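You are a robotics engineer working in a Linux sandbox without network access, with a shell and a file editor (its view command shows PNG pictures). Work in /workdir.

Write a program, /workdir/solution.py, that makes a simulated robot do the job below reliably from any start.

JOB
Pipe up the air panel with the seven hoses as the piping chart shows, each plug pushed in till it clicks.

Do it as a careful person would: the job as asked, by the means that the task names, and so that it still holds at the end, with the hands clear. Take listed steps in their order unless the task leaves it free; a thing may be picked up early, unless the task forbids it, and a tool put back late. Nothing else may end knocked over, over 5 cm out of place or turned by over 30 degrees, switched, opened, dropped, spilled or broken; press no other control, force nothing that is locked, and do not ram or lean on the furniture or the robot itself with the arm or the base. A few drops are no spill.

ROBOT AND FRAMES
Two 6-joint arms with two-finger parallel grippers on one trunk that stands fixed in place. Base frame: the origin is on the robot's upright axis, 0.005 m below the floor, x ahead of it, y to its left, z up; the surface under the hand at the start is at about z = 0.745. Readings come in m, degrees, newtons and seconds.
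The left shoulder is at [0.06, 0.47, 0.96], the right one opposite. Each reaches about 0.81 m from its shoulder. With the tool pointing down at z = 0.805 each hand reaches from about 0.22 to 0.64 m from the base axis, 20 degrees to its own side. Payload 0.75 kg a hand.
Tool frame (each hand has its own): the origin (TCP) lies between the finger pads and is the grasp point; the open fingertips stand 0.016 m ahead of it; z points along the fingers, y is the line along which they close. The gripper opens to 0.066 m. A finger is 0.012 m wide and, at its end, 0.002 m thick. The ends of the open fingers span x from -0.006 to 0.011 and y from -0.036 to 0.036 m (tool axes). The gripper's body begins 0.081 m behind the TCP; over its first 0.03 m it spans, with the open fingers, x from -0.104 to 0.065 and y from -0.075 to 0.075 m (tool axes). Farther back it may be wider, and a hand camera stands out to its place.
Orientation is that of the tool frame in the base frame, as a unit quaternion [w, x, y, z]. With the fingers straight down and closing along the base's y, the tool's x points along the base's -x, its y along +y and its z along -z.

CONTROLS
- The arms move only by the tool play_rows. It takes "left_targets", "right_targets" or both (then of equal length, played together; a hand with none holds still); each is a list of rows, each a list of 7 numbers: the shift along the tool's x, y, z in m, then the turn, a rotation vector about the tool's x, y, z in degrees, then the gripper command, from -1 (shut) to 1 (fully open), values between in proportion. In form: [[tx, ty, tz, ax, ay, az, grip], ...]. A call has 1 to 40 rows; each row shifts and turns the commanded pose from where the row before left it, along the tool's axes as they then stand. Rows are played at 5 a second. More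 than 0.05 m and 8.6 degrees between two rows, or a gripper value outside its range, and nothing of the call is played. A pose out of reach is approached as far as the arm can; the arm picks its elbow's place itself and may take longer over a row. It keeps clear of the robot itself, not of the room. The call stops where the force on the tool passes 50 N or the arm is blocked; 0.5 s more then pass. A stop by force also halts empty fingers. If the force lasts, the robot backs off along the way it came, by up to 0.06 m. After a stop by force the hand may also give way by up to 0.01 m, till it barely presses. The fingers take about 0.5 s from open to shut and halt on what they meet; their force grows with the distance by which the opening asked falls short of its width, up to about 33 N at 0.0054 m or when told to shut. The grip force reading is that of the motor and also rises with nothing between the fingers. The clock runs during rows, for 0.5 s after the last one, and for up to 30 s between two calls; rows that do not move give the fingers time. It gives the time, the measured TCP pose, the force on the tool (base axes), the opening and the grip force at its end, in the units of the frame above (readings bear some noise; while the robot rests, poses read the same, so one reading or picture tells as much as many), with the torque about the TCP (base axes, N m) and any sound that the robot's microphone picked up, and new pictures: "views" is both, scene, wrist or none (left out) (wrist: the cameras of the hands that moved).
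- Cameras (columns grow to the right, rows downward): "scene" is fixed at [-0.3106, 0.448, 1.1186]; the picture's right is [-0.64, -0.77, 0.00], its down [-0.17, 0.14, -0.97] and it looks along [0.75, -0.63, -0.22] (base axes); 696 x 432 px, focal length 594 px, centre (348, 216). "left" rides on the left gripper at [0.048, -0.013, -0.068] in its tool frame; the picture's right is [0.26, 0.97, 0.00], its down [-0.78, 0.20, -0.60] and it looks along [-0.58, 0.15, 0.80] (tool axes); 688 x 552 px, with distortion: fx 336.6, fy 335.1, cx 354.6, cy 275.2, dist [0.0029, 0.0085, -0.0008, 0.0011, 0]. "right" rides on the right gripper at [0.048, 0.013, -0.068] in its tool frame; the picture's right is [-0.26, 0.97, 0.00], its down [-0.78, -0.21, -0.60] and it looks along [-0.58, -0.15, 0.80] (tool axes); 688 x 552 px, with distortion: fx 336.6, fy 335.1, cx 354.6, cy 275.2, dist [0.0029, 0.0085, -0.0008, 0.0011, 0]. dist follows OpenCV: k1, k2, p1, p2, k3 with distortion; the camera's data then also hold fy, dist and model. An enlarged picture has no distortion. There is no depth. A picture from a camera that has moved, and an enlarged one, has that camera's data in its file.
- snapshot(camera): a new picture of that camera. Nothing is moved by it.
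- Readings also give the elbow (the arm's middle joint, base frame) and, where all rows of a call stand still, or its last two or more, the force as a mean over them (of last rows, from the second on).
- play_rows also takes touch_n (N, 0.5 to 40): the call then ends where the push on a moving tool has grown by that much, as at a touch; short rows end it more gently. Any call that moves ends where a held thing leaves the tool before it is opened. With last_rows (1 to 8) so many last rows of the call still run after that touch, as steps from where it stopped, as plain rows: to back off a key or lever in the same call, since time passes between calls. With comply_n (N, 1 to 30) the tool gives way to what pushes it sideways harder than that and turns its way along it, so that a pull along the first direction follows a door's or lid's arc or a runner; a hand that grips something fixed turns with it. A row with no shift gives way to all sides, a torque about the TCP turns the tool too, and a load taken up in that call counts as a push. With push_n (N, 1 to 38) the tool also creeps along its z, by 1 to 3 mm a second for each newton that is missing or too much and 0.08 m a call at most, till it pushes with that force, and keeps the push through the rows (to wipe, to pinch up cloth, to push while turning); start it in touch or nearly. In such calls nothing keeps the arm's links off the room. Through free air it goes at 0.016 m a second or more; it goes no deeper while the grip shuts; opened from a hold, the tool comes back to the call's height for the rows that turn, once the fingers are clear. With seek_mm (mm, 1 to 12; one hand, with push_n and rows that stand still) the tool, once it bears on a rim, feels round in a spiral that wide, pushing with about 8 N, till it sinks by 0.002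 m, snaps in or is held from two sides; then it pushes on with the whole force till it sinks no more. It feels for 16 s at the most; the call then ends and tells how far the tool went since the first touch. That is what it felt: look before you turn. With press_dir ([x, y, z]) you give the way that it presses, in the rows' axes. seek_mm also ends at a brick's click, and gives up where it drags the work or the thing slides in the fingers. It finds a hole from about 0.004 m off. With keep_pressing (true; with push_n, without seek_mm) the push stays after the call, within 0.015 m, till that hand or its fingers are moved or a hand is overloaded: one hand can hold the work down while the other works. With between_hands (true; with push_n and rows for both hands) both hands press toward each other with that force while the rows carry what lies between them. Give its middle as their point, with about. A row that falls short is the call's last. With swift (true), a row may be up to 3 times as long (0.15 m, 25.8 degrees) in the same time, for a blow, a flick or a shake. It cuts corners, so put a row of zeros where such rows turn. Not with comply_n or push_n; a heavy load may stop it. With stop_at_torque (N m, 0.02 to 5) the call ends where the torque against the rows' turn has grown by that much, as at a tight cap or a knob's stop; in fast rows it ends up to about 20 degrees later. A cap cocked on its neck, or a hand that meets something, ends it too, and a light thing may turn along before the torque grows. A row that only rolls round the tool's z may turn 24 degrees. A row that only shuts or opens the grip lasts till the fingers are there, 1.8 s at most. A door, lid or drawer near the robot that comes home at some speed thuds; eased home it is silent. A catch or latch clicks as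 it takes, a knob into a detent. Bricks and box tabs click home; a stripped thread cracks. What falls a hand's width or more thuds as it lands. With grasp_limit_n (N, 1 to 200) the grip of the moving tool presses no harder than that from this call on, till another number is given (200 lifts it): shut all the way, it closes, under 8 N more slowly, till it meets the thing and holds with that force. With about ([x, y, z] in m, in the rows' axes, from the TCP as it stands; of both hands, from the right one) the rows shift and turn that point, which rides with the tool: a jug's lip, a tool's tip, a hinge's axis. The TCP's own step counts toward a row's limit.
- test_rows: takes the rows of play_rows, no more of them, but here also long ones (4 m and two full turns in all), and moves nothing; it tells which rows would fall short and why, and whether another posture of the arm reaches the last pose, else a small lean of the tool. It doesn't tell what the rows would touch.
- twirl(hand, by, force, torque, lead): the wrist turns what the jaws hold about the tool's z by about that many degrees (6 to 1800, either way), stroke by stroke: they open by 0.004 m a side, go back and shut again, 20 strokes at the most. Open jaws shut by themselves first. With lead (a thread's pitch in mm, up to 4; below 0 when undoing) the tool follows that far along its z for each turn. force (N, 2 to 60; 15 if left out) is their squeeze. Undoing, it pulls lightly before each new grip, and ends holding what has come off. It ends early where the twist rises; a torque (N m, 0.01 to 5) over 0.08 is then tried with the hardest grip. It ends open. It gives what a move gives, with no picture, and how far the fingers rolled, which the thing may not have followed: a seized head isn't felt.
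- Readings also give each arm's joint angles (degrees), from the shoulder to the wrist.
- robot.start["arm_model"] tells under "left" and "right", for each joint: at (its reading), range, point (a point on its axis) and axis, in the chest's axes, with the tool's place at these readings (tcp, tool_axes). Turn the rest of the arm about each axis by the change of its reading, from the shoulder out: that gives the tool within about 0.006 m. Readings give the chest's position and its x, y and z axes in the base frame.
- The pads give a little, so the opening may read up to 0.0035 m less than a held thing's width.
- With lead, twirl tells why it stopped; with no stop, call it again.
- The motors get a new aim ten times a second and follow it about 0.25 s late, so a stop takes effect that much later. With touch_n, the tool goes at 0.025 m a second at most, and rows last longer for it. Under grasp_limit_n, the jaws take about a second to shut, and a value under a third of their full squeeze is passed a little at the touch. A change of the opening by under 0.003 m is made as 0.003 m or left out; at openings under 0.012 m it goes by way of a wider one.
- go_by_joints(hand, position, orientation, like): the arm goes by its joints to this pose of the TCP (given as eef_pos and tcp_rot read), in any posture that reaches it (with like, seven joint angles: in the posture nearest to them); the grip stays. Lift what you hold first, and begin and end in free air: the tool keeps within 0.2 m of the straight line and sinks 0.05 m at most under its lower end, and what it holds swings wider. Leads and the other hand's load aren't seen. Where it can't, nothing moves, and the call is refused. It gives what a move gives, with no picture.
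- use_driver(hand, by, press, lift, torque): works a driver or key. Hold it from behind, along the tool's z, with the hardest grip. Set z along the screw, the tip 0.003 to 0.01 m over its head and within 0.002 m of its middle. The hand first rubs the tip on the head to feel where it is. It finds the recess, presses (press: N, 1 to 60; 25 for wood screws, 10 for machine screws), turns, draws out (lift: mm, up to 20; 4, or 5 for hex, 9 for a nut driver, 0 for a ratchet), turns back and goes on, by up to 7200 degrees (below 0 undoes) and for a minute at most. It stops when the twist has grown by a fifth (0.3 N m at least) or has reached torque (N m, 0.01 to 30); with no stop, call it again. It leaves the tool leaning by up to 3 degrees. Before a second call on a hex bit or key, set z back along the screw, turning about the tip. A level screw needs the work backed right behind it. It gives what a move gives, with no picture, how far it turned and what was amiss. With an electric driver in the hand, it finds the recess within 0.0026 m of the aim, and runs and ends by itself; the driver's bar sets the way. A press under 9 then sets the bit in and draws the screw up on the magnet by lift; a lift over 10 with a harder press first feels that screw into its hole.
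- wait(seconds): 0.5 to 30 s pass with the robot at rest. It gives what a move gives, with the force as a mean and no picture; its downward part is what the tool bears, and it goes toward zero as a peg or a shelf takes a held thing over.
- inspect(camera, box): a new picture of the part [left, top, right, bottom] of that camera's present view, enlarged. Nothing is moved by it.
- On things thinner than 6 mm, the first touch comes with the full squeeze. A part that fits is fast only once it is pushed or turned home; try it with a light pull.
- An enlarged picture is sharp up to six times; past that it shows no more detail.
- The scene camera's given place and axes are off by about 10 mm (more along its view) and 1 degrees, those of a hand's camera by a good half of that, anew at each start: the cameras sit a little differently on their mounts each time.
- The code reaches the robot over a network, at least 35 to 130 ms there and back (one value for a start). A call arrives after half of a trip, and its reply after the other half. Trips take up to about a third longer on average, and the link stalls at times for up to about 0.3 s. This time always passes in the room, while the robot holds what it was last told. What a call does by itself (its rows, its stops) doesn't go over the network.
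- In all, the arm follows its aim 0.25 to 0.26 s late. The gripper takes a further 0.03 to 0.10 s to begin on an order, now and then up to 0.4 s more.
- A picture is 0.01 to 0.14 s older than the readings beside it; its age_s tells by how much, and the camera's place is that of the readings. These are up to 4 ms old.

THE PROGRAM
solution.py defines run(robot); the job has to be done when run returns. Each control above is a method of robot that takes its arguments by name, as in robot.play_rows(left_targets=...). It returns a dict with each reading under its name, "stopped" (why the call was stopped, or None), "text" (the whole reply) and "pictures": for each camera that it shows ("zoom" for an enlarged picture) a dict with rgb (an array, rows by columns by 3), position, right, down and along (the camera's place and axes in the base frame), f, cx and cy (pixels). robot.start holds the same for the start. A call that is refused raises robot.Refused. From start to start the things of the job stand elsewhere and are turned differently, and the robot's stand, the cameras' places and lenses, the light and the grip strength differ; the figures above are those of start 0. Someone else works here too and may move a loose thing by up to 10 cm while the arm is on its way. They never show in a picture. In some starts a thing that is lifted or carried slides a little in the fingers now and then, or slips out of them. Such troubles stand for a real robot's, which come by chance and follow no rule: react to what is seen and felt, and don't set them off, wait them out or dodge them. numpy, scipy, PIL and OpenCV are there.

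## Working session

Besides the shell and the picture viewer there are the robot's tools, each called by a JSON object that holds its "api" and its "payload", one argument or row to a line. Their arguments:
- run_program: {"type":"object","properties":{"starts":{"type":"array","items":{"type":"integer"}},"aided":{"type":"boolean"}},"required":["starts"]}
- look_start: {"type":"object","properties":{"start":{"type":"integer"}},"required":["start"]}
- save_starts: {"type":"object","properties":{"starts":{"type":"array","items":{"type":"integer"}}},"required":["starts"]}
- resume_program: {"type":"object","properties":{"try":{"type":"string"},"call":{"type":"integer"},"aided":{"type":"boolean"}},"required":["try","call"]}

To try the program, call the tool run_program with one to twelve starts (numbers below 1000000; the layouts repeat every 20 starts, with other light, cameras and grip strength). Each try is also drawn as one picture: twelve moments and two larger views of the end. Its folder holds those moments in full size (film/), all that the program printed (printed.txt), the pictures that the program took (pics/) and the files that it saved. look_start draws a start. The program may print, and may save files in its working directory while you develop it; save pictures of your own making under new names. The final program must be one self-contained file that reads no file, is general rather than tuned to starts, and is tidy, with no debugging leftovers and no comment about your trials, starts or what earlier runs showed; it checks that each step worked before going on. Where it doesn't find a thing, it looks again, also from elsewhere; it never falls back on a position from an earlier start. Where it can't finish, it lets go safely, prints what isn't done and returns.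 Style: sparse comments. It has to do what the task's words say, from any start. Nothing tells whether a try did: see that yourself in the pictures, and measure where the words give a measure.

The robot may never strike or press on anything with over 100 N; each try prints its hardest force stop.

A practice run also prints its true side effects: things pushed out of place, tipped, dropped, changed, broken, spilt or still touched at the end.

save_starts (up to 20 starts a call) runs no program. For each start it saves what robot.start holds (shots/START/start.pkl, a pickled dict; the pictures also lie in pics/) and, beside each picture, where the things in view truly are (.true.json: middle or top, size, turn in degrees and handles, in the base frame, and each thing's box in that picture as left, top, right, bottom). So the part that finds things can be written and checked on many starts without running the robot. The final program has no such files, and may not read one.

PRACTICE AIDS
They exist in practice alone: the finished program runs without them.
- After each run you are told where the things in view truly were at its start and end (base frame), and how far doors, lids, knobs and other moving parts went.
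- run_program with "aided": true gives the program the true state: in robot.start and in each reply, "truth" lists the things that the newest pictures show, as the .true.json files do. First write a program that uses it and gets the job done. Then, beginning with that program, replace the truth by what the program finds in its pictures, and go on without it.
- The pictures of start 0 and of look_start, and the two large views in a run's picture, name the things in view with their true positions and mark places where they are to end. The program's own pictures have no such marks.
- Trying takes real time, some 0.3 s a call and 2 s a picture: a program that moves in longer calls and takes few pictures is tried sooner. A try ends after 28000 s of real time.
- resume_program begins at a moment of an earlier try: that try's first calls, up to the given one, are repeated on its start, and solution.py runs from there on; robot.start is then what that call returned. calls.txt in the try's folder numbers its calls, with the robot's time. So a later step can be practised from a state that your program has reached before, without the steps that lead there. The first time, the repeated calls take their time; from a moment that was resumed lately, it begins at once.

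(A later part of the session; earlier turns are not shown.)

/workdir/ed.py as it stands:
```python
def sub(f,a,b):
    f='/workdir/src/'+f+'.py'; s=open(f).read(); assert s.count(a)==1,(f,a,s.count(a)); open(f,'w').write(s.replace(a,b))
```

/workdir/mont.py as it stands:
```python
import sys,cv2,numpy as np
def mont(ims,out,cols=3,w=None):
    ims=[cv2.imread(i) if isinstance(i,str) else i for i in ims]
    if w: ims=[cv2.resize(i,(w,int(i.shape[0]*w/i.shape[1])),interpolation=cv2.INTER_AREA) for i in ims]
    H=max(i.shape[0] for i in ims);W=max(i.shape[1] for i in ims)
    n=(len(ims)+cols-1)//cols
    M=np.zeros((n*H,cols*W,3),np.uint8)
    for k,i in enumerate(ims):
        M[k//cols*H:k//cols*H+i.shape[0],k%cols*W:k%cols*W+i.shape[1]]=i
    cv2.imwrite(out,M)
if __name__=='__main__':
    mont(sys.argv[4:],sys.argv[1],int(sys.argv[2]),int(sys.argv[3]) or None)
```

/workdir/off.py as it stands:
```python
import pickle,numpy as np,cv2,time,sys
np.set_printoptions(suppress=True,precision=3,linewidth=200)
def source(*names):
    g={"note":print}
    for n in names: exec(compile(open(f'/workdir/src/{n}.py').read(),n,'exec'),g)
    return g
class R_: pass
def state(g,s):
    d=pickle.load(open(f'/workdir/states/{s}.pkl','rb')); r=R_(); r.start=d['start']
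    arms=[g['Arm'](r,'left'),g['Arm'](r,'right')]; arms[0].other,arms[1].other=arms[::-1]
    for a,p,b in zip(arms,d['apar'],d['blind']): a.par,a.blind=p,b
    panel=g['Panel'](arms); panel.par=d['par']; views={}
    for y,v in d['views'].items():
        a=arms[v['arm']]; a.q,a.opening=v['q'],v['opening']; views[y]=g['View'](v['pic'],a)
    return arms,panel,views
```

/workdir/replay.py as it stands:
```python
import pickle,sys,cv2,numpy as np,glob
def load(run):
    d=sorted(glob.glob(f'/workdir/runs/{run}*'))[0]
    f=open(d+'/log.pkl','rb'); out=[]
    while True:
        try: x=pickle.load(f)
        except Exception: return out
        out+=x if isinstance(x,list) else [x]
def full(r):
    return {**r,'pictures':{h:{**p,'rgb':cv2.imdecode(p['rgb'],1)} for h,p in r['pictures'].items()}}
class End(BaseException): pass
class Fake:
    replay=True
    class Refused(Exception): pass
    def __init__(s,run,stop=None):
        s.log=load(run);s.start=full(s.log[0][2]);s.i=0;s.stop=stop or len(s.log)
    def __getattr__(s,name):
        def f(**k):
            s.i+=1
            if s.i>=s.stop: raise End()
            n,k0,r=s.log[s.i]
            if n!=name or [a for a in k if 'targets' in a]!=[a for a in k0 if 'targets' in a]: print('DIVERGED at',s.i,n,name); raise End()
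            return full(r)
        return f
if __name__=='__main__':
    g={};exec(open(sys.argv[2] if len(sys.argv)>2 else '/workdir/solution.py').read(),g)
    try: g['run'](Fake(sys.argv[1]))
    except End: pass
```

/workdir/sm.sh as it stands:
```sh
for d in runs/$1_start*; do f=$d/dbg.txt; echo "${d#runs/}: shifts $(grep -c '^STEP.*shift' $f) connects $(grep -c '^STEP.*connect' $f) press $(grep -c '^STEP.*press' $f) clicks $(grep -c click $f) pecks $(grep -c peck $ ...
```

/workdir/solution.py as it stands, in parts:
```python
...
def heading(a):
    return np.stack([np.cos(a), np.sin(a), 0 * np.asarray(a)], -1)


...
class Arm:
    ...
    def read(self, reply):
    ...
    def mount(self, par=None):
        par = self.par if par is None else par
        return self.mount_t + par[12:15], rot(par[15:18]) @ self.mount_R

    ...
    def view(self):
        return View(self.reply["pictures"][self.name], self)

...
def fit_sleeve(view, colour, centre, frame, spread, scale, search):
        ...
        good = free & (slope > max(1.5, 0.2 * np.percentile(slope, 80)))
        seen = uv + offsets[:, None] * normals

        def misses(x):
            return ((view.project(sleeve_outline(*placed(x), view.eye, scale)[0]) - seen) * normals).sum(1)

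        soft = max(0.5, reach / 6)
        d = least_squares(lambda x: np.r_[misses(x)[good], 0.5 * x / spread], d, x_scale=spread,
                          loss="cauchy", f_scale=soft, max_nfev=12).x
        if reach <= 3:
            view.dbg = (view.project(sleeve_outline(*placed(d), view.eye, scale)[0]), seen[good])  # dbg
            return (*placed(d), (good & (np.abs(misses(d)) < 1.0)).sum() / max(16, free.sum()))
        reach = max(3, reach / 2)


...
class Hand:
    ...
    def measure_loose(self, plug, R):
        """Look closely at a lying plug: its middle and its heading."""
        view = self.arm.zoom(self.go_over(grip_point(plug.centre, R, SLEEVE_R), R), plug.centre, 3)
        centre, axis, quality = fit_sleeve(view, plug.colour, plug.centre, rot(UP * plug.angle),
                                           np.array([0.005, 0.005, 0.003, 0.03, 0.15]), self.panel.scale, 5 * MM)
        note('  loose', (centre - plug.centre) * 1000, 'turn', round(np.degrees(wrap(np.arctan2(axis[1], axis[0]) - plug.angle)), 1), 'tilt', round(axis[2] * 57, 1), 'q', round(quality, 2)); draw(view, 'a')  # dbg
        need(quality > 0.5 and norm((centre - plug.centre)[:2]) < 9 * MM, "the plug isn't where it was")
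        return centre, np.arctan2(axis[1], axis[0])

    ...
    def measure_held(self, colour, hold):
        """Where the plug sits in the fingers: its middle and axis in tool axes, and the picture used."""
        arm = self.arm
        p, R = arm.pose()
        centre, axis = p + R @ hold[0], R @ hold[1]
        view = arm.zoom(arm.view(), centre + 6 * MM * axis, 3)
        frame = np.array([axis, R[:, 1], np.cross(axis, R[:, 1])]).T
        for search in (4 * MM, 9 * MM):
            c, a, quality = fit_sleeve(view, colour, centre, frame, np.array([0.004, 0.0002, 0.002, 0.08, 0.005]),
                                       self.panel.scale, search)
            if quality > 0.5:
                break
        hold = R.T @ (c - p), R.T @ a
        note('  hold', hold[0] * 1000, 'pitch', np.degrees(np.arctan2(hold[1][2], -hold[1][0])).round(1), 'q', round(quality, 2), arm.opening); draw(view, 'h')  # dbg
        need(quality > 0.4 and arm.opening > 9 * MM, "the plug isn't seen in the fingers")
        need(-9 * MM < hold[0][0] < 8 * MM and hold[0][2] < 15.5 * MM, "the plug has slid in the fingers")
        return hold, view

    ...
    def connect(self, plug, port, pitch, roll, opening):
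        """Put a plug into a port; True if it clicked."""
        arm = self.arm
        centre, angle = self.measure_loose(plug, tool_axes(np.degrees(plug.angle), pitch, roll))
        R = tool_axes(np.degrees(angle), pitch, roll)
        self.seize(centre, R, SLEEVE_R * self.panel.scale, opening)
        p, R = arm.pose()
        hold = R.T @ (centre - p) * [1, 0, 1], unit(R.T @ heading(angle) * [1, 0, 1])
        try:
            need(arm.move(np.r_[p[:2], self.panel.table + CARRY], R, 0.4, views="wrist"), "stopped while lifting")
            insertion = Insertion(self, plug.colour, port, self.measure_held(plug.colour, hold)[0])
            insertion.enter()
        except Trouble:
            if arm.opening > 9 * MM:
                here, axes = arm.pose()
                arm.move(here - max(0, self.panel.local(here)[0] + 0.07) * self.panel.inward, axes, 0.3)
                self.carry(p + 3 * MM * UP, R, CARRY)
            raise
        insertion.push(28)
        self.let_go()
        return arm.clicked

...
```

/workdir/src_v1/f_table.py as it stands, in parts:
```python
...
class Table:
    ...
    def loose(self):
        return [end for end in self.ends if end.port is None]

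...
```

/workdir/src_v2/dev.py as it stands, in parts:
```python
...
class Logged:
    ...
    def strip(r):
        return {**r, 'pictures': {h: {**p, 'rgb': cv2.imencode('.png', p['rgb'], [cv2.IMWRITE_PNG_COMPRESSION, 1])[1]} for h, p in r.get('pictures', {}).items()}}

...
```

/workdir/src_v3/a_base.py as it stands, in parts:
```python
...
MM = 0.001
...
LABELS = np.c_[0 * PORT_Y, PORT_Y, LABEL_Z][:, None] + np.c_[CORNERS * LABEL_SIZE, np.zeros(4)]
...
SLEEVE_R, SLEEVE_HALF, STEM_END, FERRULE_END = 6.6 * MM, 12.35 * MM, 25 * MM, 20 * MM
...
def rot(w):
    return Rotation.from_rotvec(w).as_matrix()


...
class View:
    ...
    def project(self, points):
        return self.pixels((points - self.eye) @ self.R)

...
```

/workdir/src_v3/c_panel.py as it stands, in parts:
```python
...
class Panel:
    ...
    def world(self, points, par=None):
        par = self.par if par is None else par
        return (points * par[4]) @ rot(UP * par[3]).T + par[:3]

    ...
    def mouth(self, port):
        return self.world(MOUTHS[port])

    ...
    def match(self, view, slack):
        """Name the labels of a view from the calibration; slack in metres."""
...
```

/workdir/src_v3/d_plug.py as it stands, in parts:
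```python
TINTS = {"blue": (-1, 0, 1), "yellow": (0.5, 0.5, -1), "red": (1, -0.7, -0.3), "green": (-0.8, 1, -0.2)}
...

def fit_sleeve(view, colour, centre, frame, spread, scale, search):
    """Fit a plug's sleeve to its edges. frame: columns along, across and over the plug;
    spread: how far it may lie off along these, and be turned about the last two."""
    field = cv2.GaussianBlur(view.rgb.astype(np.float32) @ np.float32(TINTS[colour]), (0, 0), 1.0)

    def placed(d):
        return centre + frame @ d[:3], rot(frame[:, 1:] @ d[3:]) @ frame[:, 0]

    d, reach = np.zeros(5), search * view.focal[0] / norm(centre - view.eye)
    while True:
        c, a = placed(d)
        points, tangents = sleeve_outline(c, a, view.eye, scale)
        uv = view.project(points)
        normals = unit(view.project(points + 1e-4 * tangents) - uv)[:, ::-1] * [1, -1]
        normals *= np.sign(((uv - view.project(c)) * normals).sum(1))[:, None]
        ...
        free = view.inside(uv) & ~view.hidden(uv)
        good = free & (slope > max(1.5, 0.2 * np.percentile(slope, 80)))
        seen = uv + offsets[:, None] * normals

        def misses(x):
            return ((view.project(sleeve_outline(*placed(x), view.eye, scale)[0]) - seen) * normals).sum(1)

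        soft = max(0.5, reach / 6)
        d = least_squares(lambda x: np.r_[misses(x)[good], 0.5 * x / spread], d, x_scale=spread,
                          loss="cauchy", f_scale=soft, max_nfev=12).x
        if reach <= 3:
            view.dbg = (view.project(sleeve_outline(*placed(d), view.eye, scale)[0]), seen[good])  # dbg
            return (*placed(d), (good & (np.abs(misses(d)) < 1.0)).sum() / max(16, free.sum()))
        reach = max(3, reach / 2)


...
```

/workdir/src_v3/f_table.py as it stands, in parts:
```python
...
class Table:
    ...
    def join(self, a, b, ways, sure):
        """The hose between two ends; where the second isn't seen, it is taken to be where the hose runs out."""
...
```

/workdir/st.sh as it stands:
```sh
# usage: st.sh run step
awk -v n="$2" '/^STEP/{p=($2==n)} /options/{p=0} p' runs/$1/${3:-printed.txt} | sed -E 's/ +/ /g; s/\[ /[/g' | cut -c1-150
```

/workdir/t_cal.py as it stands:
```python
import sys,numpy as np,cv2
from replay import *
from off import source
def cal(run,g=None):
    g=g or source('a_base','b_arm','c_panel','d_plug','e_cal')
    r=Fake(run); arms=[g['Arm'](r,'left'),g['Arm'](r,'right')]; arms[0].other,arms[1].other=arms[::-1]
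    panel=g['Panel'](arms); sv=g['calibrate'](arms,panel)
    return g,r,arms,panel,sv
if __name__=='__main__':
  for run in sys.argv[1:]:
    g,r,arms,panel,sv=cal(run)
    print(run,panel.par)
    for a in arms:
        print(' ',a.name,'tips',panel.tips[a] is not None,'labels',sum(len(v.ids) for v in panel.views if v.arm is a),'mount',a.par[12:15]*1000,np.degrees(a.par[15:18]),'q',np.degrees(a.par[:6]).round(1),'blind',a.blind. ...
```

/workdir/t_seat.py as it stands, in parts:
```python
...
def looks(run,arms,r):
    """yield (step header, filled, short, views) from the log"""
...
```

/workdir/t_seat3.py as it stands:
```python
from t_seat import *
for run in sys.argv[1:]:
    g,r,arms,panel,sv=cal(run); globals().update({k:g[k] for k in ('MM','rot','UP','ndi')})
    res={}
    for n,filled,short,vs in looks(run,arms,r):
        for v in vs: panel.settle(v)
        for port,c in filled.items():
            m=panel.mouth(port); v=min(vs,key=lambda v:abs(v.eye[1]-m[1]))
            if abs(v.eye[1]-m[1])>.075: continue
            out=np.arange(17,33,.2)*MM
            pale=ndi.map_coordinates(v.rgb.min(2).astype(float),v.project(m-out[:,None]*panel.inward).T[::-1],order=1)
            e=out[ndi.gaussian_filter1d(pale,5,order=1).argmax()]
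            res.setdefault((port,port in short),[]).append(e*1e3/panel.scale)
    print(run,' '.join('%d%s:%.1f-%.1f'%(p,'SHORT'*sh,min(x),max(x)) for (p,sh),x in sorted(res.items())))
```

View /tmp/m.png

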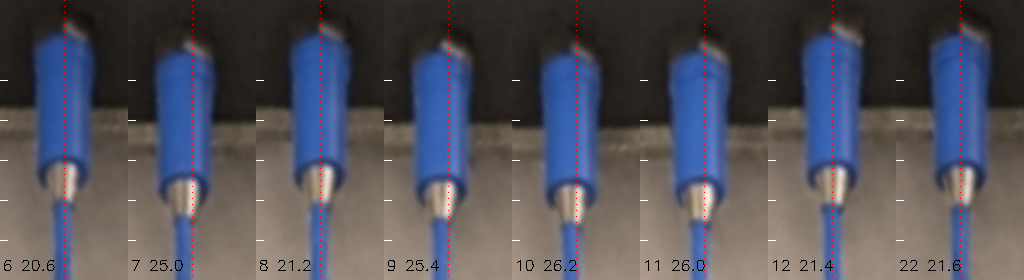

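```bash
cd /workdir && cat > t_seat5.py <<'E'
from t_seat import *
from mont import mont
run=sys.argv[1]; port=int(sys.argv[2])
g,r,arms,panel,sv=cal(run); globals().update({k:g[k] for k in ('MM','rot','UP','ndi','LABELS')})
tiles=[]
for n,filled,short,vs in looks(run,arms,r):
    if port not in filled or not vs: continue
    m=panel.mouth(port); v=min(vs,key=lambda v:abs(v.eye[1]-m[1]))
    if abs(v.eye[1]-m[1])>.075: continue
    print(n,v.eye,m,panel.match(v,4*MM),panel.match(v,10*MM),len(v.quads),v.ids, np.degrees(v.q))
    im=v.rgb[...,::-1].copy()
    for u in v.project(panel.world(LABELS)).reshape(-1,2): cv2.circle(im,tuple(np.clip(u,-99,999).astype(int)),1,(0,0,255),-1)
    tiles.append(im[300:])
mont(tiles[:4],'/tmp/m.png',2)
E
python t_seat5.py 021_start14 0 | tail -8
```

```text
6 [0.306 0.201 1.04 ] [0.537 0.179 0.767] 3 3 5 [0 1 2] [35.515 12.898 94.42  17.788 87.262 27.38 ]
7 [0.308 0.201 1.042] [0.537 0.179 0.767] 0 3 4 [0 1 2] [35.275 13.023 93.94  18.076 87.556 27.686]
8 [0.305 0.2   1.041] [0.537 0.179 0.767] 2 3 4 [0 1 2] [35.586 12.91  94.359 18.027 87.381 27.628]
9 [0.307 0.203 1.041] [0.537 0.179 0.767] 0 3 5 [0 1 2] [35.076 12.874 94.383 17.926 87.651 27.37 ]
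10 [0.302 0.201 1.041] [0.537 0.179 0.767] 0 3 5 [0 1 2] [35.888 12.251 95.094 17.769 86.841 27.813]
11 [0.305 0.201 1.04 ] [0.537 0.179 0.767] 0 3 4 [0 1 2] [35.686 12.714 94.635 17.788 87.015 27.305]
12 [0.306 0.201 1.041] [0.537 0.179 0.767] 2 3 4 [0 1 2] [35.536 12.745 94.449 17.809 87.061 27.64 ]
22 [0.308 0.2   1.038] [0.537 0.179 0.767] 3 3 5 [0 1 2] [35.452 13.883 93.684 17.814 88.098 27.532]
```

View /tmp/m.png

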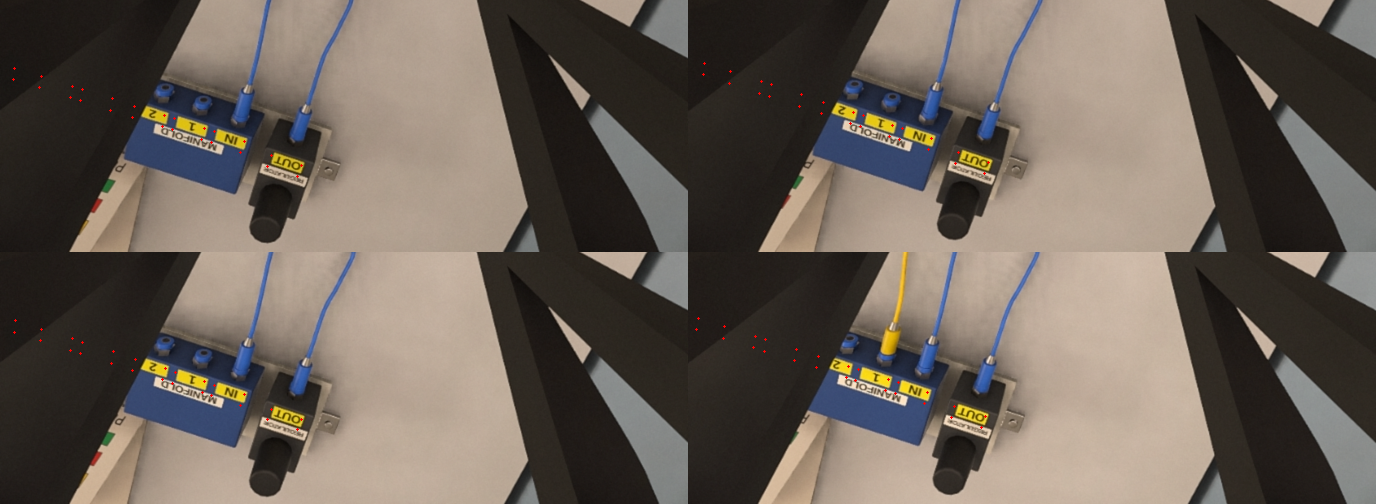

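```bash
cd /workdir && cat t_cal.py; cat > t_res.py <<'E'
from t_cal import *
for run in sys.argv[1:]:
    g,r,arms,panel,sv=cal(run); globals().update({k:g[k] for k in ('MM','rot','UP','ndi','LABELS')})
    for arm in arms:
        out=[]
        for v in panel.views:
            if v.arm is not arm: continue
            n0=len(v.ids); n=panel.match(v,14*MM)
            if not n: out.append('-'); continue
            L=(panel.world(LABELS)[v.ids]-v.eye)@v.R
            e=((v.corners-L[...,:2]/L[...,2:])*L[...,2:]).mean((0,1))*1e3
            out.append('%s%d/%d:%.1f'%('S'*(v in sv.values()),n0,n,np.hypot(*e)))
        print(run,arm.name,' '.join(out))
E
python t_res.py 021_start14 021_start15 021_start20 | grep -v tips
```

```text
import sys,numpy as np,cv2
from replay import *
from off import source
def cal(run,g=None):
    g=g or source('a_base','b_arm','c_panel','d_plug','e_cal')
    r=Fake(run); arms=[g['Arm'](r,'left'),g['Arm'](r,'right')]; arms[0].other,arms[1].other=arms[::-1]
    panel=g['Panel'](arms); sv=g['calibrate'](arms,panel)
    return g,r,arms,panel,sv
if __name__=='__main__':
  for run in sys.argv[1:]:
    g,r,arms,panel,sv=cal(run)
    print(run,panel.par)
    for a in arms:
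        print(' ',a.name,'tips',panel.tips[a] is not None,'labels',sum(len(v.ids) for v in panel.views if v.arm is a),'mount',a.par[12:15]*1000,np.degrees(a.par[15:18]),'q',np.degrees(a.par[:6]).round(1),'blind',a.blind.mean().round(3))
021_start14 left S6/6:1.9 S3/3:3.7 - - 2/2:0.7 3/3:0.3 6/6:0.7 4/4:1.2 5/5:1.9 4/5:0.5 5/5:0.3 4/5:0.1 4/4:0.3 4/4:0.2 2/2:1.2
021_start14 right S6/6:0.1 S8/8:0.5 S8/8:0.8 S2/2:0.8 2/2:1.2 3/3:0.7 3/3:1.0 6/6:0.3 5/5:0.6 5/5:0.5 4/4:0.6 3/3:0.0 3/3:0.2 2/2:0.1 3/3:0.1 3/3:0.2 3/3:0.6 3/3:0.8 2/2:0.6 1/1:0.2
021_start15 left S6/6:0.6 S6/7:0.2 S8/8:0.5 S2/2:1.2 2/2:0.3 5/5:0.3 2/2:1.4 8/8:0.7 4/4:0.7 3/4:0.3 3/3:0.2 4/4:0.3 3/3:0.2 3/3:0.1 3/3:0.2 2/2:0.7 1/1:0.8 2/2:0.8 2/2:0.6 3/3:0.6 2/2:0.2 1/1:0.6
021_start15 right S5/5:0.9 - S1/1:3.1 S2/2:1.0 1/1:1.8 2/2:0.4 6/6:3.5 6/6:0.6 4/4:0.9 4/4:0.8 2/3:0.3 1/1:0.6
021_start20 left S5/6:3.9 S2/3:4.1 - - 2/2:0.3 3/3:0.6 5/5:0.3 5/5:1.2 5/5:1.5 5/5:0.2 4/5:0.7 5/5:0.5 3/3:0.7 2/2:1.8
021_start20 right S5/5:1.6 S8/8:0.3 S7/7:0.9 S3/3:2.0 2/2:1.9 3/3:1.0 2/2:1.4 7/7:0.7 6/6:0.5 4/4:0.4 4/4:1.4 4/4:0.4 4/4:1.3 3/3:0.7 2/2:0.2 2/2:0.7 3/3:0.3 3/3:0.3 2/2:0.7 1/1:0.6 1/1:0.6
```

```bash
cd /workdir && python - <<'E'
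from ed import sub
sub('c_panel','''        if not self.match(view, 4 * MM):
            return False
''','''        if not self.match(view, 9 * MM):
            return
''')
sub('c_panel','''d[:3] / (0.5 * MM), d[3:] / 0.002]''','''d[:3] / (0.7 * MM), d[3:] / 0.003]''')
sub('c_panel','''view.R @ rot(d[3:])
        return True
''','''view.R @ rot(d[3:])
''')
sub('f_table','''.argmax()] > 2 * SLEEVE_HALF * self.panel.scale''','''.argmax()] > 25.5 * MM * self.panel.scale''')
E
grep -n "settle" src/[a-j]_*.py; sh st.sh 021_start15 17 dbg.txt; ls runs/021_start15/d17* runs/021_start15/d18*; python mont.py /tmp/m.png 2 688 runs/021_start15/d17_2h.jpg runs/021_start15/d18_2h.jpg;  timeout 500 python t_seat3.py 021_start14 021_start20 021_start15 2>&1 | grep -v tips; sh sm.sh 021
```

```text
src/c_panel.py:236:    def settle(self, view):
src/f_table.py:97:            self.panel.settle(view)
STEP 17 625 call 350 connect yellow [526. 221.] 15 to 6 left 15 0 sure 99
 loose [-4.09 -1.74 -0.19] turn -1.3 tilt 1.0 q 0.95
 down [-0.98 -1.58 0.56] width 0.0117 26.0
 hold [-4.21 -2.88 14.49] pitch 19.4 q 0.33 0.0117
TROUBLE the plug isn't seen in the fingers ['', '']
runs/021_start15/d17_1a.jpg
runs/021_start15/d17_2h.jpg
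runs/021_start15/d18_1a.jpg
runs/021_start15/d18_2h.jpg
runs/021_start15/d18_3h.jpg
runs/021_start15/d18_4b.jpg
021_start14 0:20.5-21.5 1:21.1-22.1 2:22.9-23.1 3:21.7-21.9 3SHORT:24.5-24.5 4:21.3-23.1 5:22.3-22.5 6:22.7-23.1 7:23.5-23.9 8:22.5-22.9 9:22.9-23.1 10:22.9-23.1 11:22.9-22.9 12:22.9-23.1 13:22.9-23.1
021_start20 0:22.5-22.5 0SHORT:24.4-24.4 1:22.9-23.5 2:21.9-21.9 3:21.7-23.3 4:22.3-22.7 5:22.5-22.7 6:22.5-22.9 7:22.7-23.1 8:22.5-22.9 9:22.7-22.9 10:23.7-24.2 11:22.3-22.9 12:22.9-22.9 13:22.1-22.1
021_start15 0:21.0-21.7 0SHORT:25.0-25.0 1:22.1-22.5 1SHORT:24.8-24.8 2:21.5-21.7 2SHORT:22.7-22.7 3:20.8-22.5 3SHORT:25.2-25.2 4:21.9-22.3 4SHORT:26.4-26.4 5:21.5-23.1 6:21.5-21.7 7:21.9-21.9 7SHORT:26.2-26.2 8:21.0-22.3 8SHORT:26.0-26.0 9:21.0-22.1 10:21.5-21.7 11:21.2-22.5 12:20.8-20.8 13:21.2-22.3
021_start12: shifts 4 connects 14 press 3 clicks 14 pecks 14 END real 1258 MB 480
021_start14: shifts 3 connects 14 press 5 clicks 14 pecks 14 END real 1349 MB 452
   8 c227 press 0 left AGAIN
   10 c289 press 0 left AGAIN
   11 c323 press 0 left AGAIN
   12 c356 press 0 left AGAIN
021_start15: shifts 1 connects 17 press 7 clicks 14 pecks 15 END real 1354 MB 386
   11 c245 connect yellow [517. 366.] 35 to 2 left 30 -8 sure 77 => TROUBLE something is in the way ['nd): the force on the tool passed its limit at 52 N (the readings', 
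   12 c256 connect yellow [517. 366.] 35 to 2 left 30 -8 sure 77 => TROUBLE the plug has slid in the fingers 
   17 c350 connect yellow [526. 221.] 15 to 6 left 15 0 => TROUBLE the plug isn't seen in the fingers 
021_start16: shifts 9 connects 15 press 1 clicks 14 pecks 14 END real 1401 MB 414
   20 c465 connect red [321. -340.] -55 to 10 right 15 0 => TROUBLE the plug isn't where it was 
021_start17: shifts 4 connects 14 press 0 clicks 14 pecks 14 END real 1184 MB 413
021_start18: shifts 7 connects 14 press 4 clicks 14 pecks 14 END real 1519 MB 357
   15 c389 shift yellow [7, 9] right hose [494. -72.] -> [404. -42.] 0.034 => TROUBLE the fingers don't hold the right thing 
021_start19: shifts 5 connects 16 press 1 clicks 14 pecks 14 END real 1317 MB 437
   11 c259 connect yellow [480. -59.] 5 to 7 left 30 -15 => TROUBLE the plug has slid in the fingers 
   13 c304 connect yellow [507. -62.] -75 to 7 left 30 15 => TROUBLE the plug has slid in the fingers 
021_start20: shifts 7 connects 14 press 1 clicks 14 pecks 15 END real 1253 MB 369
   9 c269 shift yellow [9, 7] right plug [411. -362.] -> [441. -407.] 0.034 => TROUBLE the plug isn't where it was 
021_start22: shifts 10 connects 14 press 0 clicks 14 pecks 14 END real 1400 MB 376
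```

View /tmp/m.png

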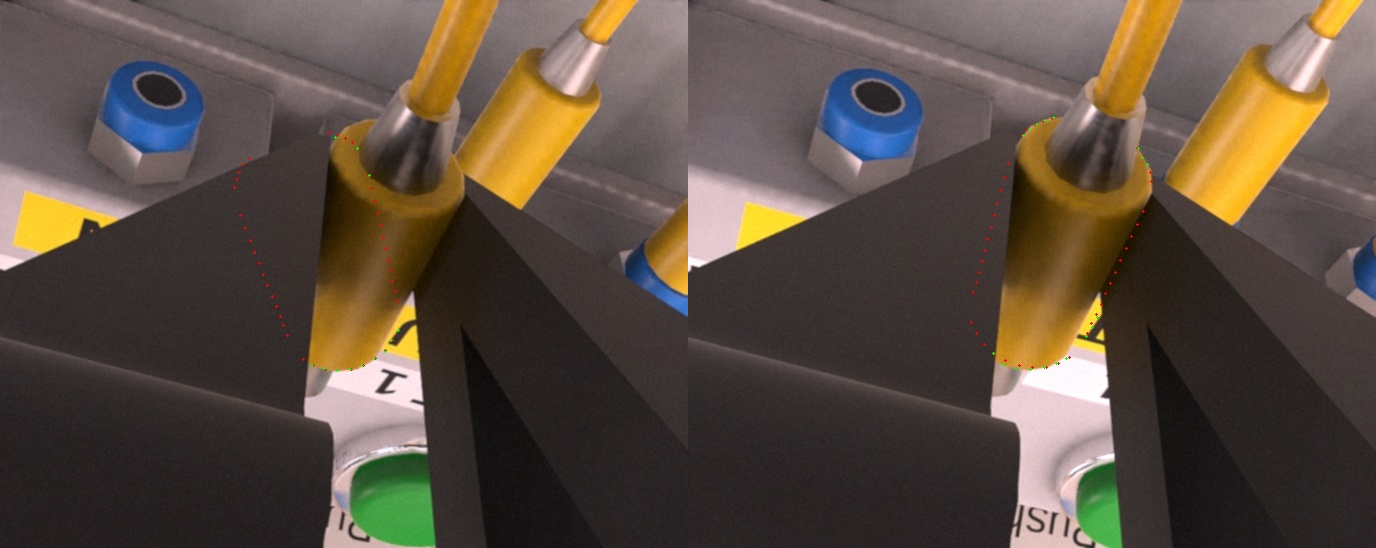

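```bash
cd /workdir && python - <<'E'
from ed import sub
a='''                          loss="cauchy", f_scale=soft, max_nfev=12).x'''
b='''                          bounds=(-5 * spread, 5 * spread), loss="cauchy", f_scale=soft, max_nfev=15).x'''
sub('d_plug',a,b)
s=open('solution.py').read(); assert s.count(a)==1; open('tmp/sol_b.py','w').write(s.replace(a,b))
E
for s in 15 16 20; do mkdir -p tmp/r$s; (cd tmp/r$s; rm -f *; PYTHONPATH=/workdir timeout 550 python ../../replay.py 021_start$s ../sol_b.py > out.txt 2>&1) & done; wait
for s in 15 16 20; do cat tmp/r$s/out.txt; grep -E "hold \[|loose|sits" tmp/r$s/dbg.txt > /tmp/n.txt; grep -E "hold \[|loose|sits" runs/021_start$s/dbg.txt > /tmp/o.txt; python - <<'E'
import re,numpy as np
N=open('/tmp/n.txt').readlines();O=open('/tmp/o.txt').readlines(); print(len(N),len(O))
for a,b in zip(N,O):
    x,y=[np.array(re.findall(r'-?\d+\.\d*',l),float) for l in (a,b)]
    if len(x)!=len(y) or np.abs(x-y).max()>.6: print('N',a.strip(),'\nO',b.strip())
E
done
```

```text
Traceback (most recent call last):
  File "/workdir/tmp/r15/../../replay.py", line 1, in <module>
    import pickle,sys,cv2,numpy as np,glob
ModuleNotFoundError: No module named 'cv2'
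0 55
Traceback (most recent call last):
  File "/workdir/tmp/r16/../../replay.py", line 1, in <module>
    import pickle,sys,cv2,numpy as np,glob
ModuleNotFoundError: No module named 'cv2'
0 45
Traceback (most recent call last):
  File "/workdir/tmp/r20/../../replay.py", line 1, in <module>
    import pickle,sys,cv2,numpy as np,glob
ModuleNotFoundError: No module named 'cv2'
0 47grep: tmp/r15/dbg.txt: No such file or directory
grep: tmp/r16/dbg.txt: No such file or directory
grep: tmp/r20/dbg.txt: No such file or directory
```

```bash
cd /workdir && echo $PYTHONPATH; cat > cmp.py <<'E'
import re,sys,numpy as np
s=sys.argv[1]
N,O=[[l for l in open(f) if re.search(r'hold \[|loose|sits',l)] for f in (f'tmp/r{s}/dbg.txt',f'runs/021_start{s}/dbg.txt')]; print(len(N),len(O))
for a,b in zip(N,O):
    x,y=[np.array(re.findall(r'-?\d+\.\d*',l),float) for l in (a,b)]
    if len(x)!=len(y) or np.abs(x-y).max()>.6: print('N',a.strip(),'\nO',b.strip())
E
for s in 15 16 20; do mkdir -p tmp/r$s; (cd tmp/r$s && rm -f ./*.txt ./*.jpg ./*.png; timeout 550 python ../../replay.py 021_start$s ../sol_b.py > out.txt 2>&1) & done; wait
for s in 15 16 20; do cat tmp/r$s/out.txt; python cmp.py $s; done
```

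```text
Trying again: can't line the plug up
Traceback (most recent call last):
  File "<string>", line 1785, in run
  File "<string>", line 1704, in main
  File "<string>", line 1676, in run
  File "<string>", line 1628, in look
  File "<string>", line 726, in overlook
  File "<string>", line 349, in view
KeyError: 'left'

19 55
N hold [ 0.97  0.19 11.7 ] pitch 15.0 q 0.8 0.0117 
O hold [ 0.16  1.07 13.2 ] pitch 11.8 q 0.55 0.0117
N hold [ 0.57  0.4  12.39] pitch 13.6 q 0.95 0.0117 
O hold [ 0.42  0.48 12.7 ] pitch 12.9 q 0.95 0.0117
Trying again: can't come down on it
Traceback (most recent call last):
  File "<string>", line 1785, in run
  File "<string>", line 1704, in main
  File "<string>", line 1676, in run
  File "<string>", line 1628, in look
  File "<string>", line 726, in overlook
  File "<string>", line 349, in view
KeyError: 'right'

20 45
N loose [ 0.25 -1.4  -1.31] turn 3.1 tilt 1.4 q 0.8 
O loose [ 0.14 -1.3  -1.  ] turn 3.2 tilt 0.1 q 0.95
Trying again: the plug isn't where it was
Trying again: the plug isn't where it was
Traceback (most recent call last):
  File "<string>", line 1785, in run
  File "<string>", line 1704, in main
  File "<string>", line 1676, in run
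  File "<string>", line 1628, in look
  File "<string>", line 726, in overlook
  File "<string>", line 349, in view
KeyError: 'right'

25 47
N loose [ 0.76 -2.36 -6.58] turn 1.2 tilt 8.5 q 0.48 
O loose [ 0.53 -0.94 -2.84] turn 1.5 tilt 14.9 q 0.48
N loose [ 0.68 -1.72 -5.85] turn 1.8 tilt 8.5 q 0.48 
O loose [ 1.1  -0.27 -2.39] turn 0.9 tilt 14.5 q 0.52
```

```bash
cd /workdir && python - <<'E'
from ed import sub
a='''                          loss="cauchy", f_scale=soft, max_nfev=12).x'''
b='''                          bounds=(-5 * spread, 5 * spread), loss="cauchy", f_scale=soft, max_nfev=15).x'''
sub('d_plug',b,a)
s=open('solution.py').read()
s=s.replace('''        for search in (4 * MM, 9 * MM):
''','''        import pickle; v2 = __import__('copy').copy(view); v2.arm = None
        pickle.dump((v2.__dict__, arm.mount(), colour, centre, frame, self.panel.scale, p, R), open('held.pkl', 'ab'))
        for search in (4 * MM, 9 * MM):
''')
open('tmp/sol_b.py','w').write(s)
E
for g in "15 16 20" "12 14 17" "18 19 22"; do for s in $g; do mkdir -p tmp/r$s; (cd tmp/r$s && rm -f ./*.txt ./*.jpg ./*.png ./*.pkl; timeout 550 python ../../replay.py 021_start$s ../sol_b.py > out.txt 2>&1) & done; wait; done; ls -la tmp/r*/held.pkl; cat off.py
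```

```text
-rw-r--r-- 1 agent agent  2264878 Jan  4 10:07 tmp/r12/held.pkl
-rw-r--r-- 1 agent agent 31708260 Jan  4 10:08 tmp/r14/held.pkl
-rw-r--r-- 1 agent agent 35105574 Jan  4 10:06 tmp/r15/held.pkl
-rw-r--r-- 1 agent agent 13589260 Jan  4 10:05 tmp/r16/held.pkl
-rw-r--r-- 1 agent agent 31708260 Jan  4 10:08 tmp/r17/held.pkl
-rw-r--r-- 1 agent agent 15854130 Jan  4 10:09 tmp/r18/held.pkl
-rw-r--r-- 1 agent agent 33973138 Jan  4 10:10 tmp/r19/held.pkl
-rw-r--r-- 1 agent agent 32840697 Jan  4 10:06 tmp/r20/held.pkl
-rw-r--r-- 1 agent agent 31708260 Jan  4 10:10 tmp/r22/held.pkl
import pickle,numpy as np,cv2,time,sys
np.set_printoptions(suppress=True,precision=3,linewidth=200)
def source(*names):
    g={"note":print}
    for n in names: exec(compile(open(f'/workdir/src/{n}.py').read(),n,'exec'),g)
    return g
class R_: pass
def state(g,s):
    d=pickle.load(open(f'/workdir/states/{s}.pkl','rb')); r=R_(); r.start=d['start']
    arms=[g['Arm'](r,'left'),g['Arm'](r,'right')]; arms[0].other,arms[1].other=arms[::-1]
    for a,p,b in zip(arms,d['apar'],d['blind']): a.par,a.blind=p,b
    panel=g['Panel'](arms); panel.par=d['par']; views={}
    for y,v in d['views'].items():
        a=arms[v['arm']]; a.q,a.opening=v['q'],v['opening']; views[y]=g['View'](v['pic'],a)
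    return arms,panel,views
```

```bash
cd /workdir && cat > t_held.py <<'E'
from off import *
import glob
g=source('a_base','b_arm','c_panel','d_plug')
g2=source('a_base','b_arm','c_panel')
s=open('src/d_plug.py').read()
a='''        d = least_squares(lambda x: np.r_[misses(x)[good], 0.5 * x / spread], d, x_scale=spread,
                          loss="cauchy", f_scale=soft, max_nfev=12).x'''
b='''        d = least_squares(lambda x: np.r_[misses(x)[good], np.repeat(0.05 * x / spread, 100)], d, x_scale=spread,
                          loss="cauchy", f_scale=soft, max_nfev=12).x'''
assert a in s; exec(s.replace(a,b),g2)
class A: 
    def mount(s): return s.m
res=[]
for f in sorted(glob.glob('tmp/r*/held.pkl')):
    fh=open(f,'rb'); i=0
    while True:
        try: d,m,colour,centre,frame,scale,p,R=pickle.load(fh)
        except EOFError: break
        v=g['View'].__new__(g['View']); v.__dict__.update(d); v.arm=A(); v.arm.m=m; row=[]
        for G in (g,g2):
            for search in (.004,.009):
                c,a,q=G['fit_sleeve'](v,colour,centre,frame,np.array([0.004, 0.0002, 0.002, 0.08, 0.005]),scale,search)
                if q>.5: break
            a=R.T@a; row.append([*(R.T@(c-p)*1e3),np.degrees(np.arctan2(a[2],-a[0])),a[1]*57.3,q])
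        row=np.array(row); res.append(row); i+=1
        if np.abs(row[0]-row[1]).max()>1 or row[:,-1].min()<.6: print(f,i,row[0].round(2),row[1].round(2))
res=np.array(res); print(len(res),res.mean(0),res.std(0))
E
python t_held.py
```

```text
tmp/r14/held.pkl 19 [ 1.59  0.01 10.47 14.8  -1.01  0.79] [ 1.4  -0.08 10.95 13.37 -0.57  0.79]
tmp/r15/held.pkl 9 [ 0.16  1.07 13.2  11.85  3.15  0.55] [ 1.    0.17 11.65 15.18  0.08  0.8 ]
tmp/r15/held.pkl 10 [ 0.42  0.48 12.7  12.89 -0.13  0.95] [ 0.33  0.92 13.12 13.99  2.81  0.6 ]
tmp/r15/held.pkl 16 [-4.21 -2.88 14.49 19.43 25.46  0.33] [-0.9  -0.01 11.65 15.79 -0.09  0.61]
tmp/r15/held.pkl 17 [ 0.31  0.06 10.06 20.31  4.83  0.61] [-0.94  0.13 12.14 14.61  0.1   0.72]
tmp/r15/held.pkl 18 [-1.25  0.26 12.53 14.27  0.4   0.89] [ 0.26 -0.06  9.88 20.34  4.54  0.22]
tmp/r20/held.pkl 18 [ 0.62  0.05 11.15 14.17  1.03  0.91] [ 0.26  0.2  11.91 12.25  0.58  0.83]
tmp/r20/held.pkl 24 [-0.79  0.14 11.21 10.43 -1.02  0.96] [-1.18 -0.04 11.98  8.29 -0.42  0.83]
202 [[ 0.12   0.069 11.761 15.959  0.11   0.917]
 [ 0.135  0.073 11.753 15.922 -0.006  0.914]] [[1.626 0.248 0.923 4.522 1.869 0.083]
 [1.598 0.123 0.878 4.496 0.483 0.088]]
```

```bash
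cd /workdir && python - <<'E'
from ed import sub
s=open('solution.py').read()
s=s.replace('''    field = cv2.GaussianBlur(view.rgb.astype(np.float32) @ np.float32(TINTS[colour]), (0, 0), 1.0)
''','''    field = cv2.GaussianBlur(view.rgb.astype(np.float32) @ np.float32(TINTS[colour]), (0, 0), 1.0)
    import pickle; v2 = __import__('copy').copy(view); v2.arm = None
    if spread[1] > .001: pickle.dump((v2.__dict__, view.arm.mount(), colour, centre, frame, spread, scale, search), open('loose.pkl', 'ab'))
''')
open('tmp/sol_b.py','w').write(s)
sub('d_plug','''        d = least_squares(lambda x: np.r_[misses(x)[good], 0.5 * x / spread], d, x_scale=spread,
                          loss="cauchy", f_scale=soft, max_nfev=12).x''','''        d = least_squares(lambda x: np.r_[cauchy(misses(x)[good], soft), 0.5 * x / spread], d,
                          x_scale=spread, max_nfev=12).x''')
sub('d_plug','''def fit_sleeve(''','''def cauchy(miss, scale):
    return np.sign(miss) * scale * np.sqrt(np.log1p((miss / scale) ** 2))


def fit_sleeve(''')
sub('h_hand','''centre, axis = p + R @ hold[0], R @ hold[1]''','''centre, axis = p + R @ (hold[0] * [1, 0, 1]), R @ unit(hold[1] * [1, 0, 1])''')
sub('h_hand','''hold = R.T @ (centre - p) * [1, 0, 1], unit(R.T @ heading(angle) * [1, 0, 1])''','''hold = R.T @ (centre - p), R.T @ heading(angle)''')
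sub('h_hand','0.003, 0.03, 0.15]','0.003, 0.06, 0.15]')
E
for g in "15 16 20" "12 14 17" "18 19 22"; do for s in $g; do (cd tmp/r$s; timeout 550 python ../../replay.py 021_start$s ../sol_b.py > out.txt 2>&1) & done; wait; done
cat > t_held.py <<'E'
from off import *
import glob
g2=source('a_base','b_arm','c_panel','d_plug')
g=source('a_base','b_arm','c_panel'); exec(open('src_v3/d_plug.py').read(),g)
unit=g['unit']
class A: 
    def mount(s): return s.m
def each(pat):
  for f in sorted(glob.glob(pat)):
    fh=open(f,'rb'); i=0
    while True:
        try: d,m,*rest=pickle.load(fh)
        except EOFError: break
        v=g['View'].__new__(g['View']); v.__dict__.update(d); v.arm=A(); v.arm.m=m; i+=1
        yield f[4:7]+':%d'%i,v,rest
res=[]
for name,v,(colour,centre,frame,scale,p,R) in each('tmp/r*/held.pkl'):
        row=[]
        for G in (g,g2):
            if G is g2:
                centre=p+R@(R.T@(centre-p)*[1,0,1]); axis=R@unit(R.T@frame[:,0]*[1,0,1]); frame=np.array([axis,R[:,1],np.cross(axis,R[:,1])]).T
            for search in (.004,.009):
                c,a,q=G['fit_sleeve'](v,colour,centre,frame,np.array([0.004, 0.0002, 0.002, 0.08, 0.005]),scale,search)
                if q>.5: break
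            a=R.T@a; row.append([*(R.T@(c-p)*1e3),np.degrees(np.arctan2(a[2],-a[0])),a[1]*57.3,q])
        row=np.array(row); res.append(row)
        if np.abs(row[0]-row[1]).max()>1 or row[:,-1].min()<.6: print(name,row[0].round(2),row[1].round(2))
res=np.array(res); print(len(res),res.mean(0),res.std(0)); res=[]
for name,v,(colour,centre,frame,spread,scale,search) in each('tmp/r*/loose.pkl'):
        row=[]
        for G in (g,g2):
            if G is g2 and spread[3]==.03: spread[3]=.06
            c,a,q=G['fit_sleeve'](v,colour,centre,frame,spread,scale,search)
            row.append([*((c-centre)@frame*1e3),*(a@frame*57.3)[1:],q])
        row=np.array(row); res.append(row)
        if np.abs(row[0]-row[1])[:3].max()>.6 or row[:,-1].min()<.6: print(name,spread[1],row[0].round(2),row[1].round(2))
res=np.array(res); print(len(res),res.mean(0),res.std(0))
E
python t_held.py
```

```text
r14:2 [-0.46  0.05 11.03 15.52 -0.53  0.83] [-0.63 -0.03 11.44 14.37 -0.28  0.88]
r14:6 [-2.69  0.28 12.1  13.45 -0.71  0.8 ] [-2.43  0.13 11.62 14.64 -0.16  0.8 ]
r14:19 [ 1.59  0.01 10.47 14.8  -1.01  0.79] [ 1.38 -0.08 10.99 13.26 -0.55  0.79]
r14:20 [ 1.64  0.02 10.33 14.94 -1.08  0.88] [ 1.25 -0.14 11.31 12.04 -0.43  0.75]
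r14:22 [-1.12 -0.04 11.33 13.99 -0.69  0.91] [-1.33 -0.13 11.81 12.63 -0.42  0.83]
r15:8 [-0.3   0.4  12.58 13.3   0.04  0.89] [ 0.03  0.21 11.9  14.41  0.17  0.85]
r15:9 [ 0.16  1.07 13.2  11.85  3.15  0.55] [ 1.    0.17 11.65 15.18  0.08  0.8 ]
r15:16 [-4.21 -2.88 14.49 19.43 25.46  0.33] [-0.91 -0.02 11.64 15.84 -0.11  0.61]
r15:17 [ 0.31  0.06 10.06 20.31  4.83  0.61] [-0.94  0.13 12.14 14.61  0.1   0.72]
r15:31 [ 1.1   0.04 11.81 16.58 -0.34  0.91] [ 0.84 -0.03 12.34 15.47 -0.14  0.83]
r17:20 [ 0.94  0.07 12.44 13.95 -0.78  0.95] [ 0.64 -0.06 13.06 12.56 -0.36  0.86]
r19:19 [ 0.29  0.09 11.88 20.75 -0.87  0.91] [-0.12 -0.06 12.69 19.25 -0.53  0.91]
r20:18 [ 0.62  0.05 11.15 14.17  1.03  0.91] [ 0.27  0.21 11.9  12.24  0.56  0.83]
r20:19 [ 0.72  0.   10.88 14.74  0.9   0.96] [ 0.46  0.12 11.47 13.22  0.46  0.84]
r20:24 [-0.79  0.14 11.21 10.43 -1.02  0.96] [-1.18 -0.04 11.99  8.26 -0.42  0.83]
r20:25 [-0.7   0.15 11.04 10.62 -1.05  0.96] [-1.17 -0.04 11.95  8.29 -0.46  0.88]
202 [[ 0.12   0.069 11.761 15.959  0.11   0.917]
 [ 0.119  0.059 11.784 15.824 -0.021  0.913]] [[1.626 0.248 0.923 4.522 1.869 0.083]
 [1.599 0.102 0.834 4.508 0.235 0.071]]
r16:3 0.005 [ 1.08 -0.73 -1.    3.2   0.07  0.95] [ 3.   -0.61 -3.62  3.05 16.78  0.55]
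r20:9 0.005 [ 1.05  0.26 -2.84  1.44 15.01  0.48] [ 0.79  0.19 -2.29  2.4  14.9   0.36]
r20:10 0.005 [ 0.46  1.04 -2.39  0.88 14.55  0.52] [ 0.34  1.05 -2.24  0.87 14.34  0.52]
r20:13 0.005 [-1.91  1.51  1.95  0.6  13.87  0.52] [-1.9   1.51  1.9   0.61 13.87  0.52]
r22:2 0.005 [-1.21 -1.75 -1.47  2.08 13.43  0.59] [-1.2  -1.74 -1.51  1.99 13.44  0.52]
126 [[-0.846  0.09  -0.165 -0.278  0.881  0.922]
 [-0.821  0.092 -0.195 -0.275  1.012  0.916]] [[2.778 1.489 0.891 1.828 2.78  0.082]
 [2.777 1.487 0.922 1.839 3.131 0.096]]
```

```bash
cd /workdir && python - <<'E'
from ed import sub
sub('d_plug','''        d = least_squares(lambda x: np.r_[cauchy(misses(x)[good], soft), 0.5 * x / spread], d,
                          x_scale=spread, max_nfev=12).x''','''        d = least_squares(lambda x: np.r_[cauchy(misses(x)[good], soft), cauchy(0.5 * x / spread, [9, 9, 9, soft, 9])],
                          d, x_scale=spread, max_nfev=12).x''')
sub('h_hand','0.003, 0.06, 0.15]','0.003, 0.03, 0.15]')
sub('h_hand','0.08, 0.005]','0.08, 0.012]')
E
sed -i 's/if G is g2 and spread\[3\]==.03: spread\[3\]=.06/pass/; s/0.08, 0.005\]/0.08, 0.005 if G is g else .012]/' t_held.py; python t_held.py; python mont.py /tmp/m.png 2 600 runs/021_start20/d09_1a.jpg runs/021_start22/d04_1a.jpg
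```

```text
r14:6 [-2.69  0.28 12.1  13.45 -0.71  0.8 ] [-2.4   0.15 11.59 14.47 -0.57  0.75]
r15:2 [ 0.73  0.35 11.5   8.28  0.13  0.86] [ 0.97  0.21 11.02  9.44  0.36  0.95]
r15:3 [ 0.53  0.38 11.73  7.95  0.17  0.8 ] [ 0.78  0.25 11.24  9.28  0.52  0.85]
r15:5 [-0.64  0.45 13.03 13.98  0.06  0.9 ] [-0.32  0.29 12.43 15.09  0.19  0.9 ]
r15:6 [-0.53  0.41 12.78 14.17  0.21  0.95] [-0.2   0.25 12.15 15.31  0.33  0.85]
r15:7 [-0.36  0.39 12.68 13.21 -0.03  0.95] [-0.08  0.24 12.13 14.24  0.17  0.9 ]
r15:8 [-0.3   0.4  12.58 13.3   0.04  0.89] [ 0.24  0.12 11.5  15.21  0.33  0.89]
r15:9 [ 0.16  1.07 13.2  11.85  3.15  0.55] [ 0.99  0.18 11.66 15.01  0.07  0.8 ]
r15:16 [-4.21 -2.88 14.49 19.43 25.46  0.33] [-0.86  0.04 11.64 16.18  0.11  0.71]
r15:17 [ 0.31  0.06 10.06 20.31  4.83  0.61] [-0.85  0.1  11.96 15.02  0.29  0.72]
r20:19 [ 0.72  0.   10.88 14.74  0.9   0.96] [ 0.53  0.08 11.29 13.74  0.67  0.92]
r20:25 [-0.7   0.15 11.04 10.62 -1.05  0.96] [-0.92  0.07 11.46  9.6  -0.83  1.  ]
202 [[ 0.12   0.069 11.761 15.959  0.11   0.917]
 [ 0.152  0.064 11.715 15.994 -0.037  0.92 ]] [[1.626 0.248 0.923 4.522 1.869 0.083]
 [1.603 0.091 0.858 4.477 0.363 0.068]]
r16:3 0.005 [ 1.08 -0.73 -1.    3.2   0.07  0.95] [ 2.88 -0.61 -3.42  3.06 16.73  0.57]
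r20:4 0.005 [ 1.46 -5.47  0.06 -2.83  0.57  0.91] [ 3.82 -5.49 -3.38 -2.83 17.7   0.66]
r20:9 0.005 [ 1.05  0.26 -2.84  1.44 15.01  0.48] [ 1.4   0.24 -3.6   1.38 15.1   0.45]
r20:10 0.005 [ 0.46  1.04 -2.39  0.88 14.55  0.52] [ 0.44  1.04 -2.4   0.87 14.54  0.5 ]
r20:13 0.005 [-1.91  1.51  1.95  0.6  13.87  0.52] [-1.94  1.52  2.01  0.6  13.86  0.52]
r22:2 0.005 [-1.21 -1.75 -1.47  2.08 13.43  0.59] [-1.22 -1.74 -1.47  2.02 13.43  0.55]
126 [[-0.846  0.09  -0.165 -0.278  0.881  0.922]
 [-0.803  0.091 -0.222 -0.28   1.101  0.915]] [[2.778 1.489 0.891 1.828 2.78  0.082]
 [2.804 1.488 0.994 1.827 3.478 0.094]]
```

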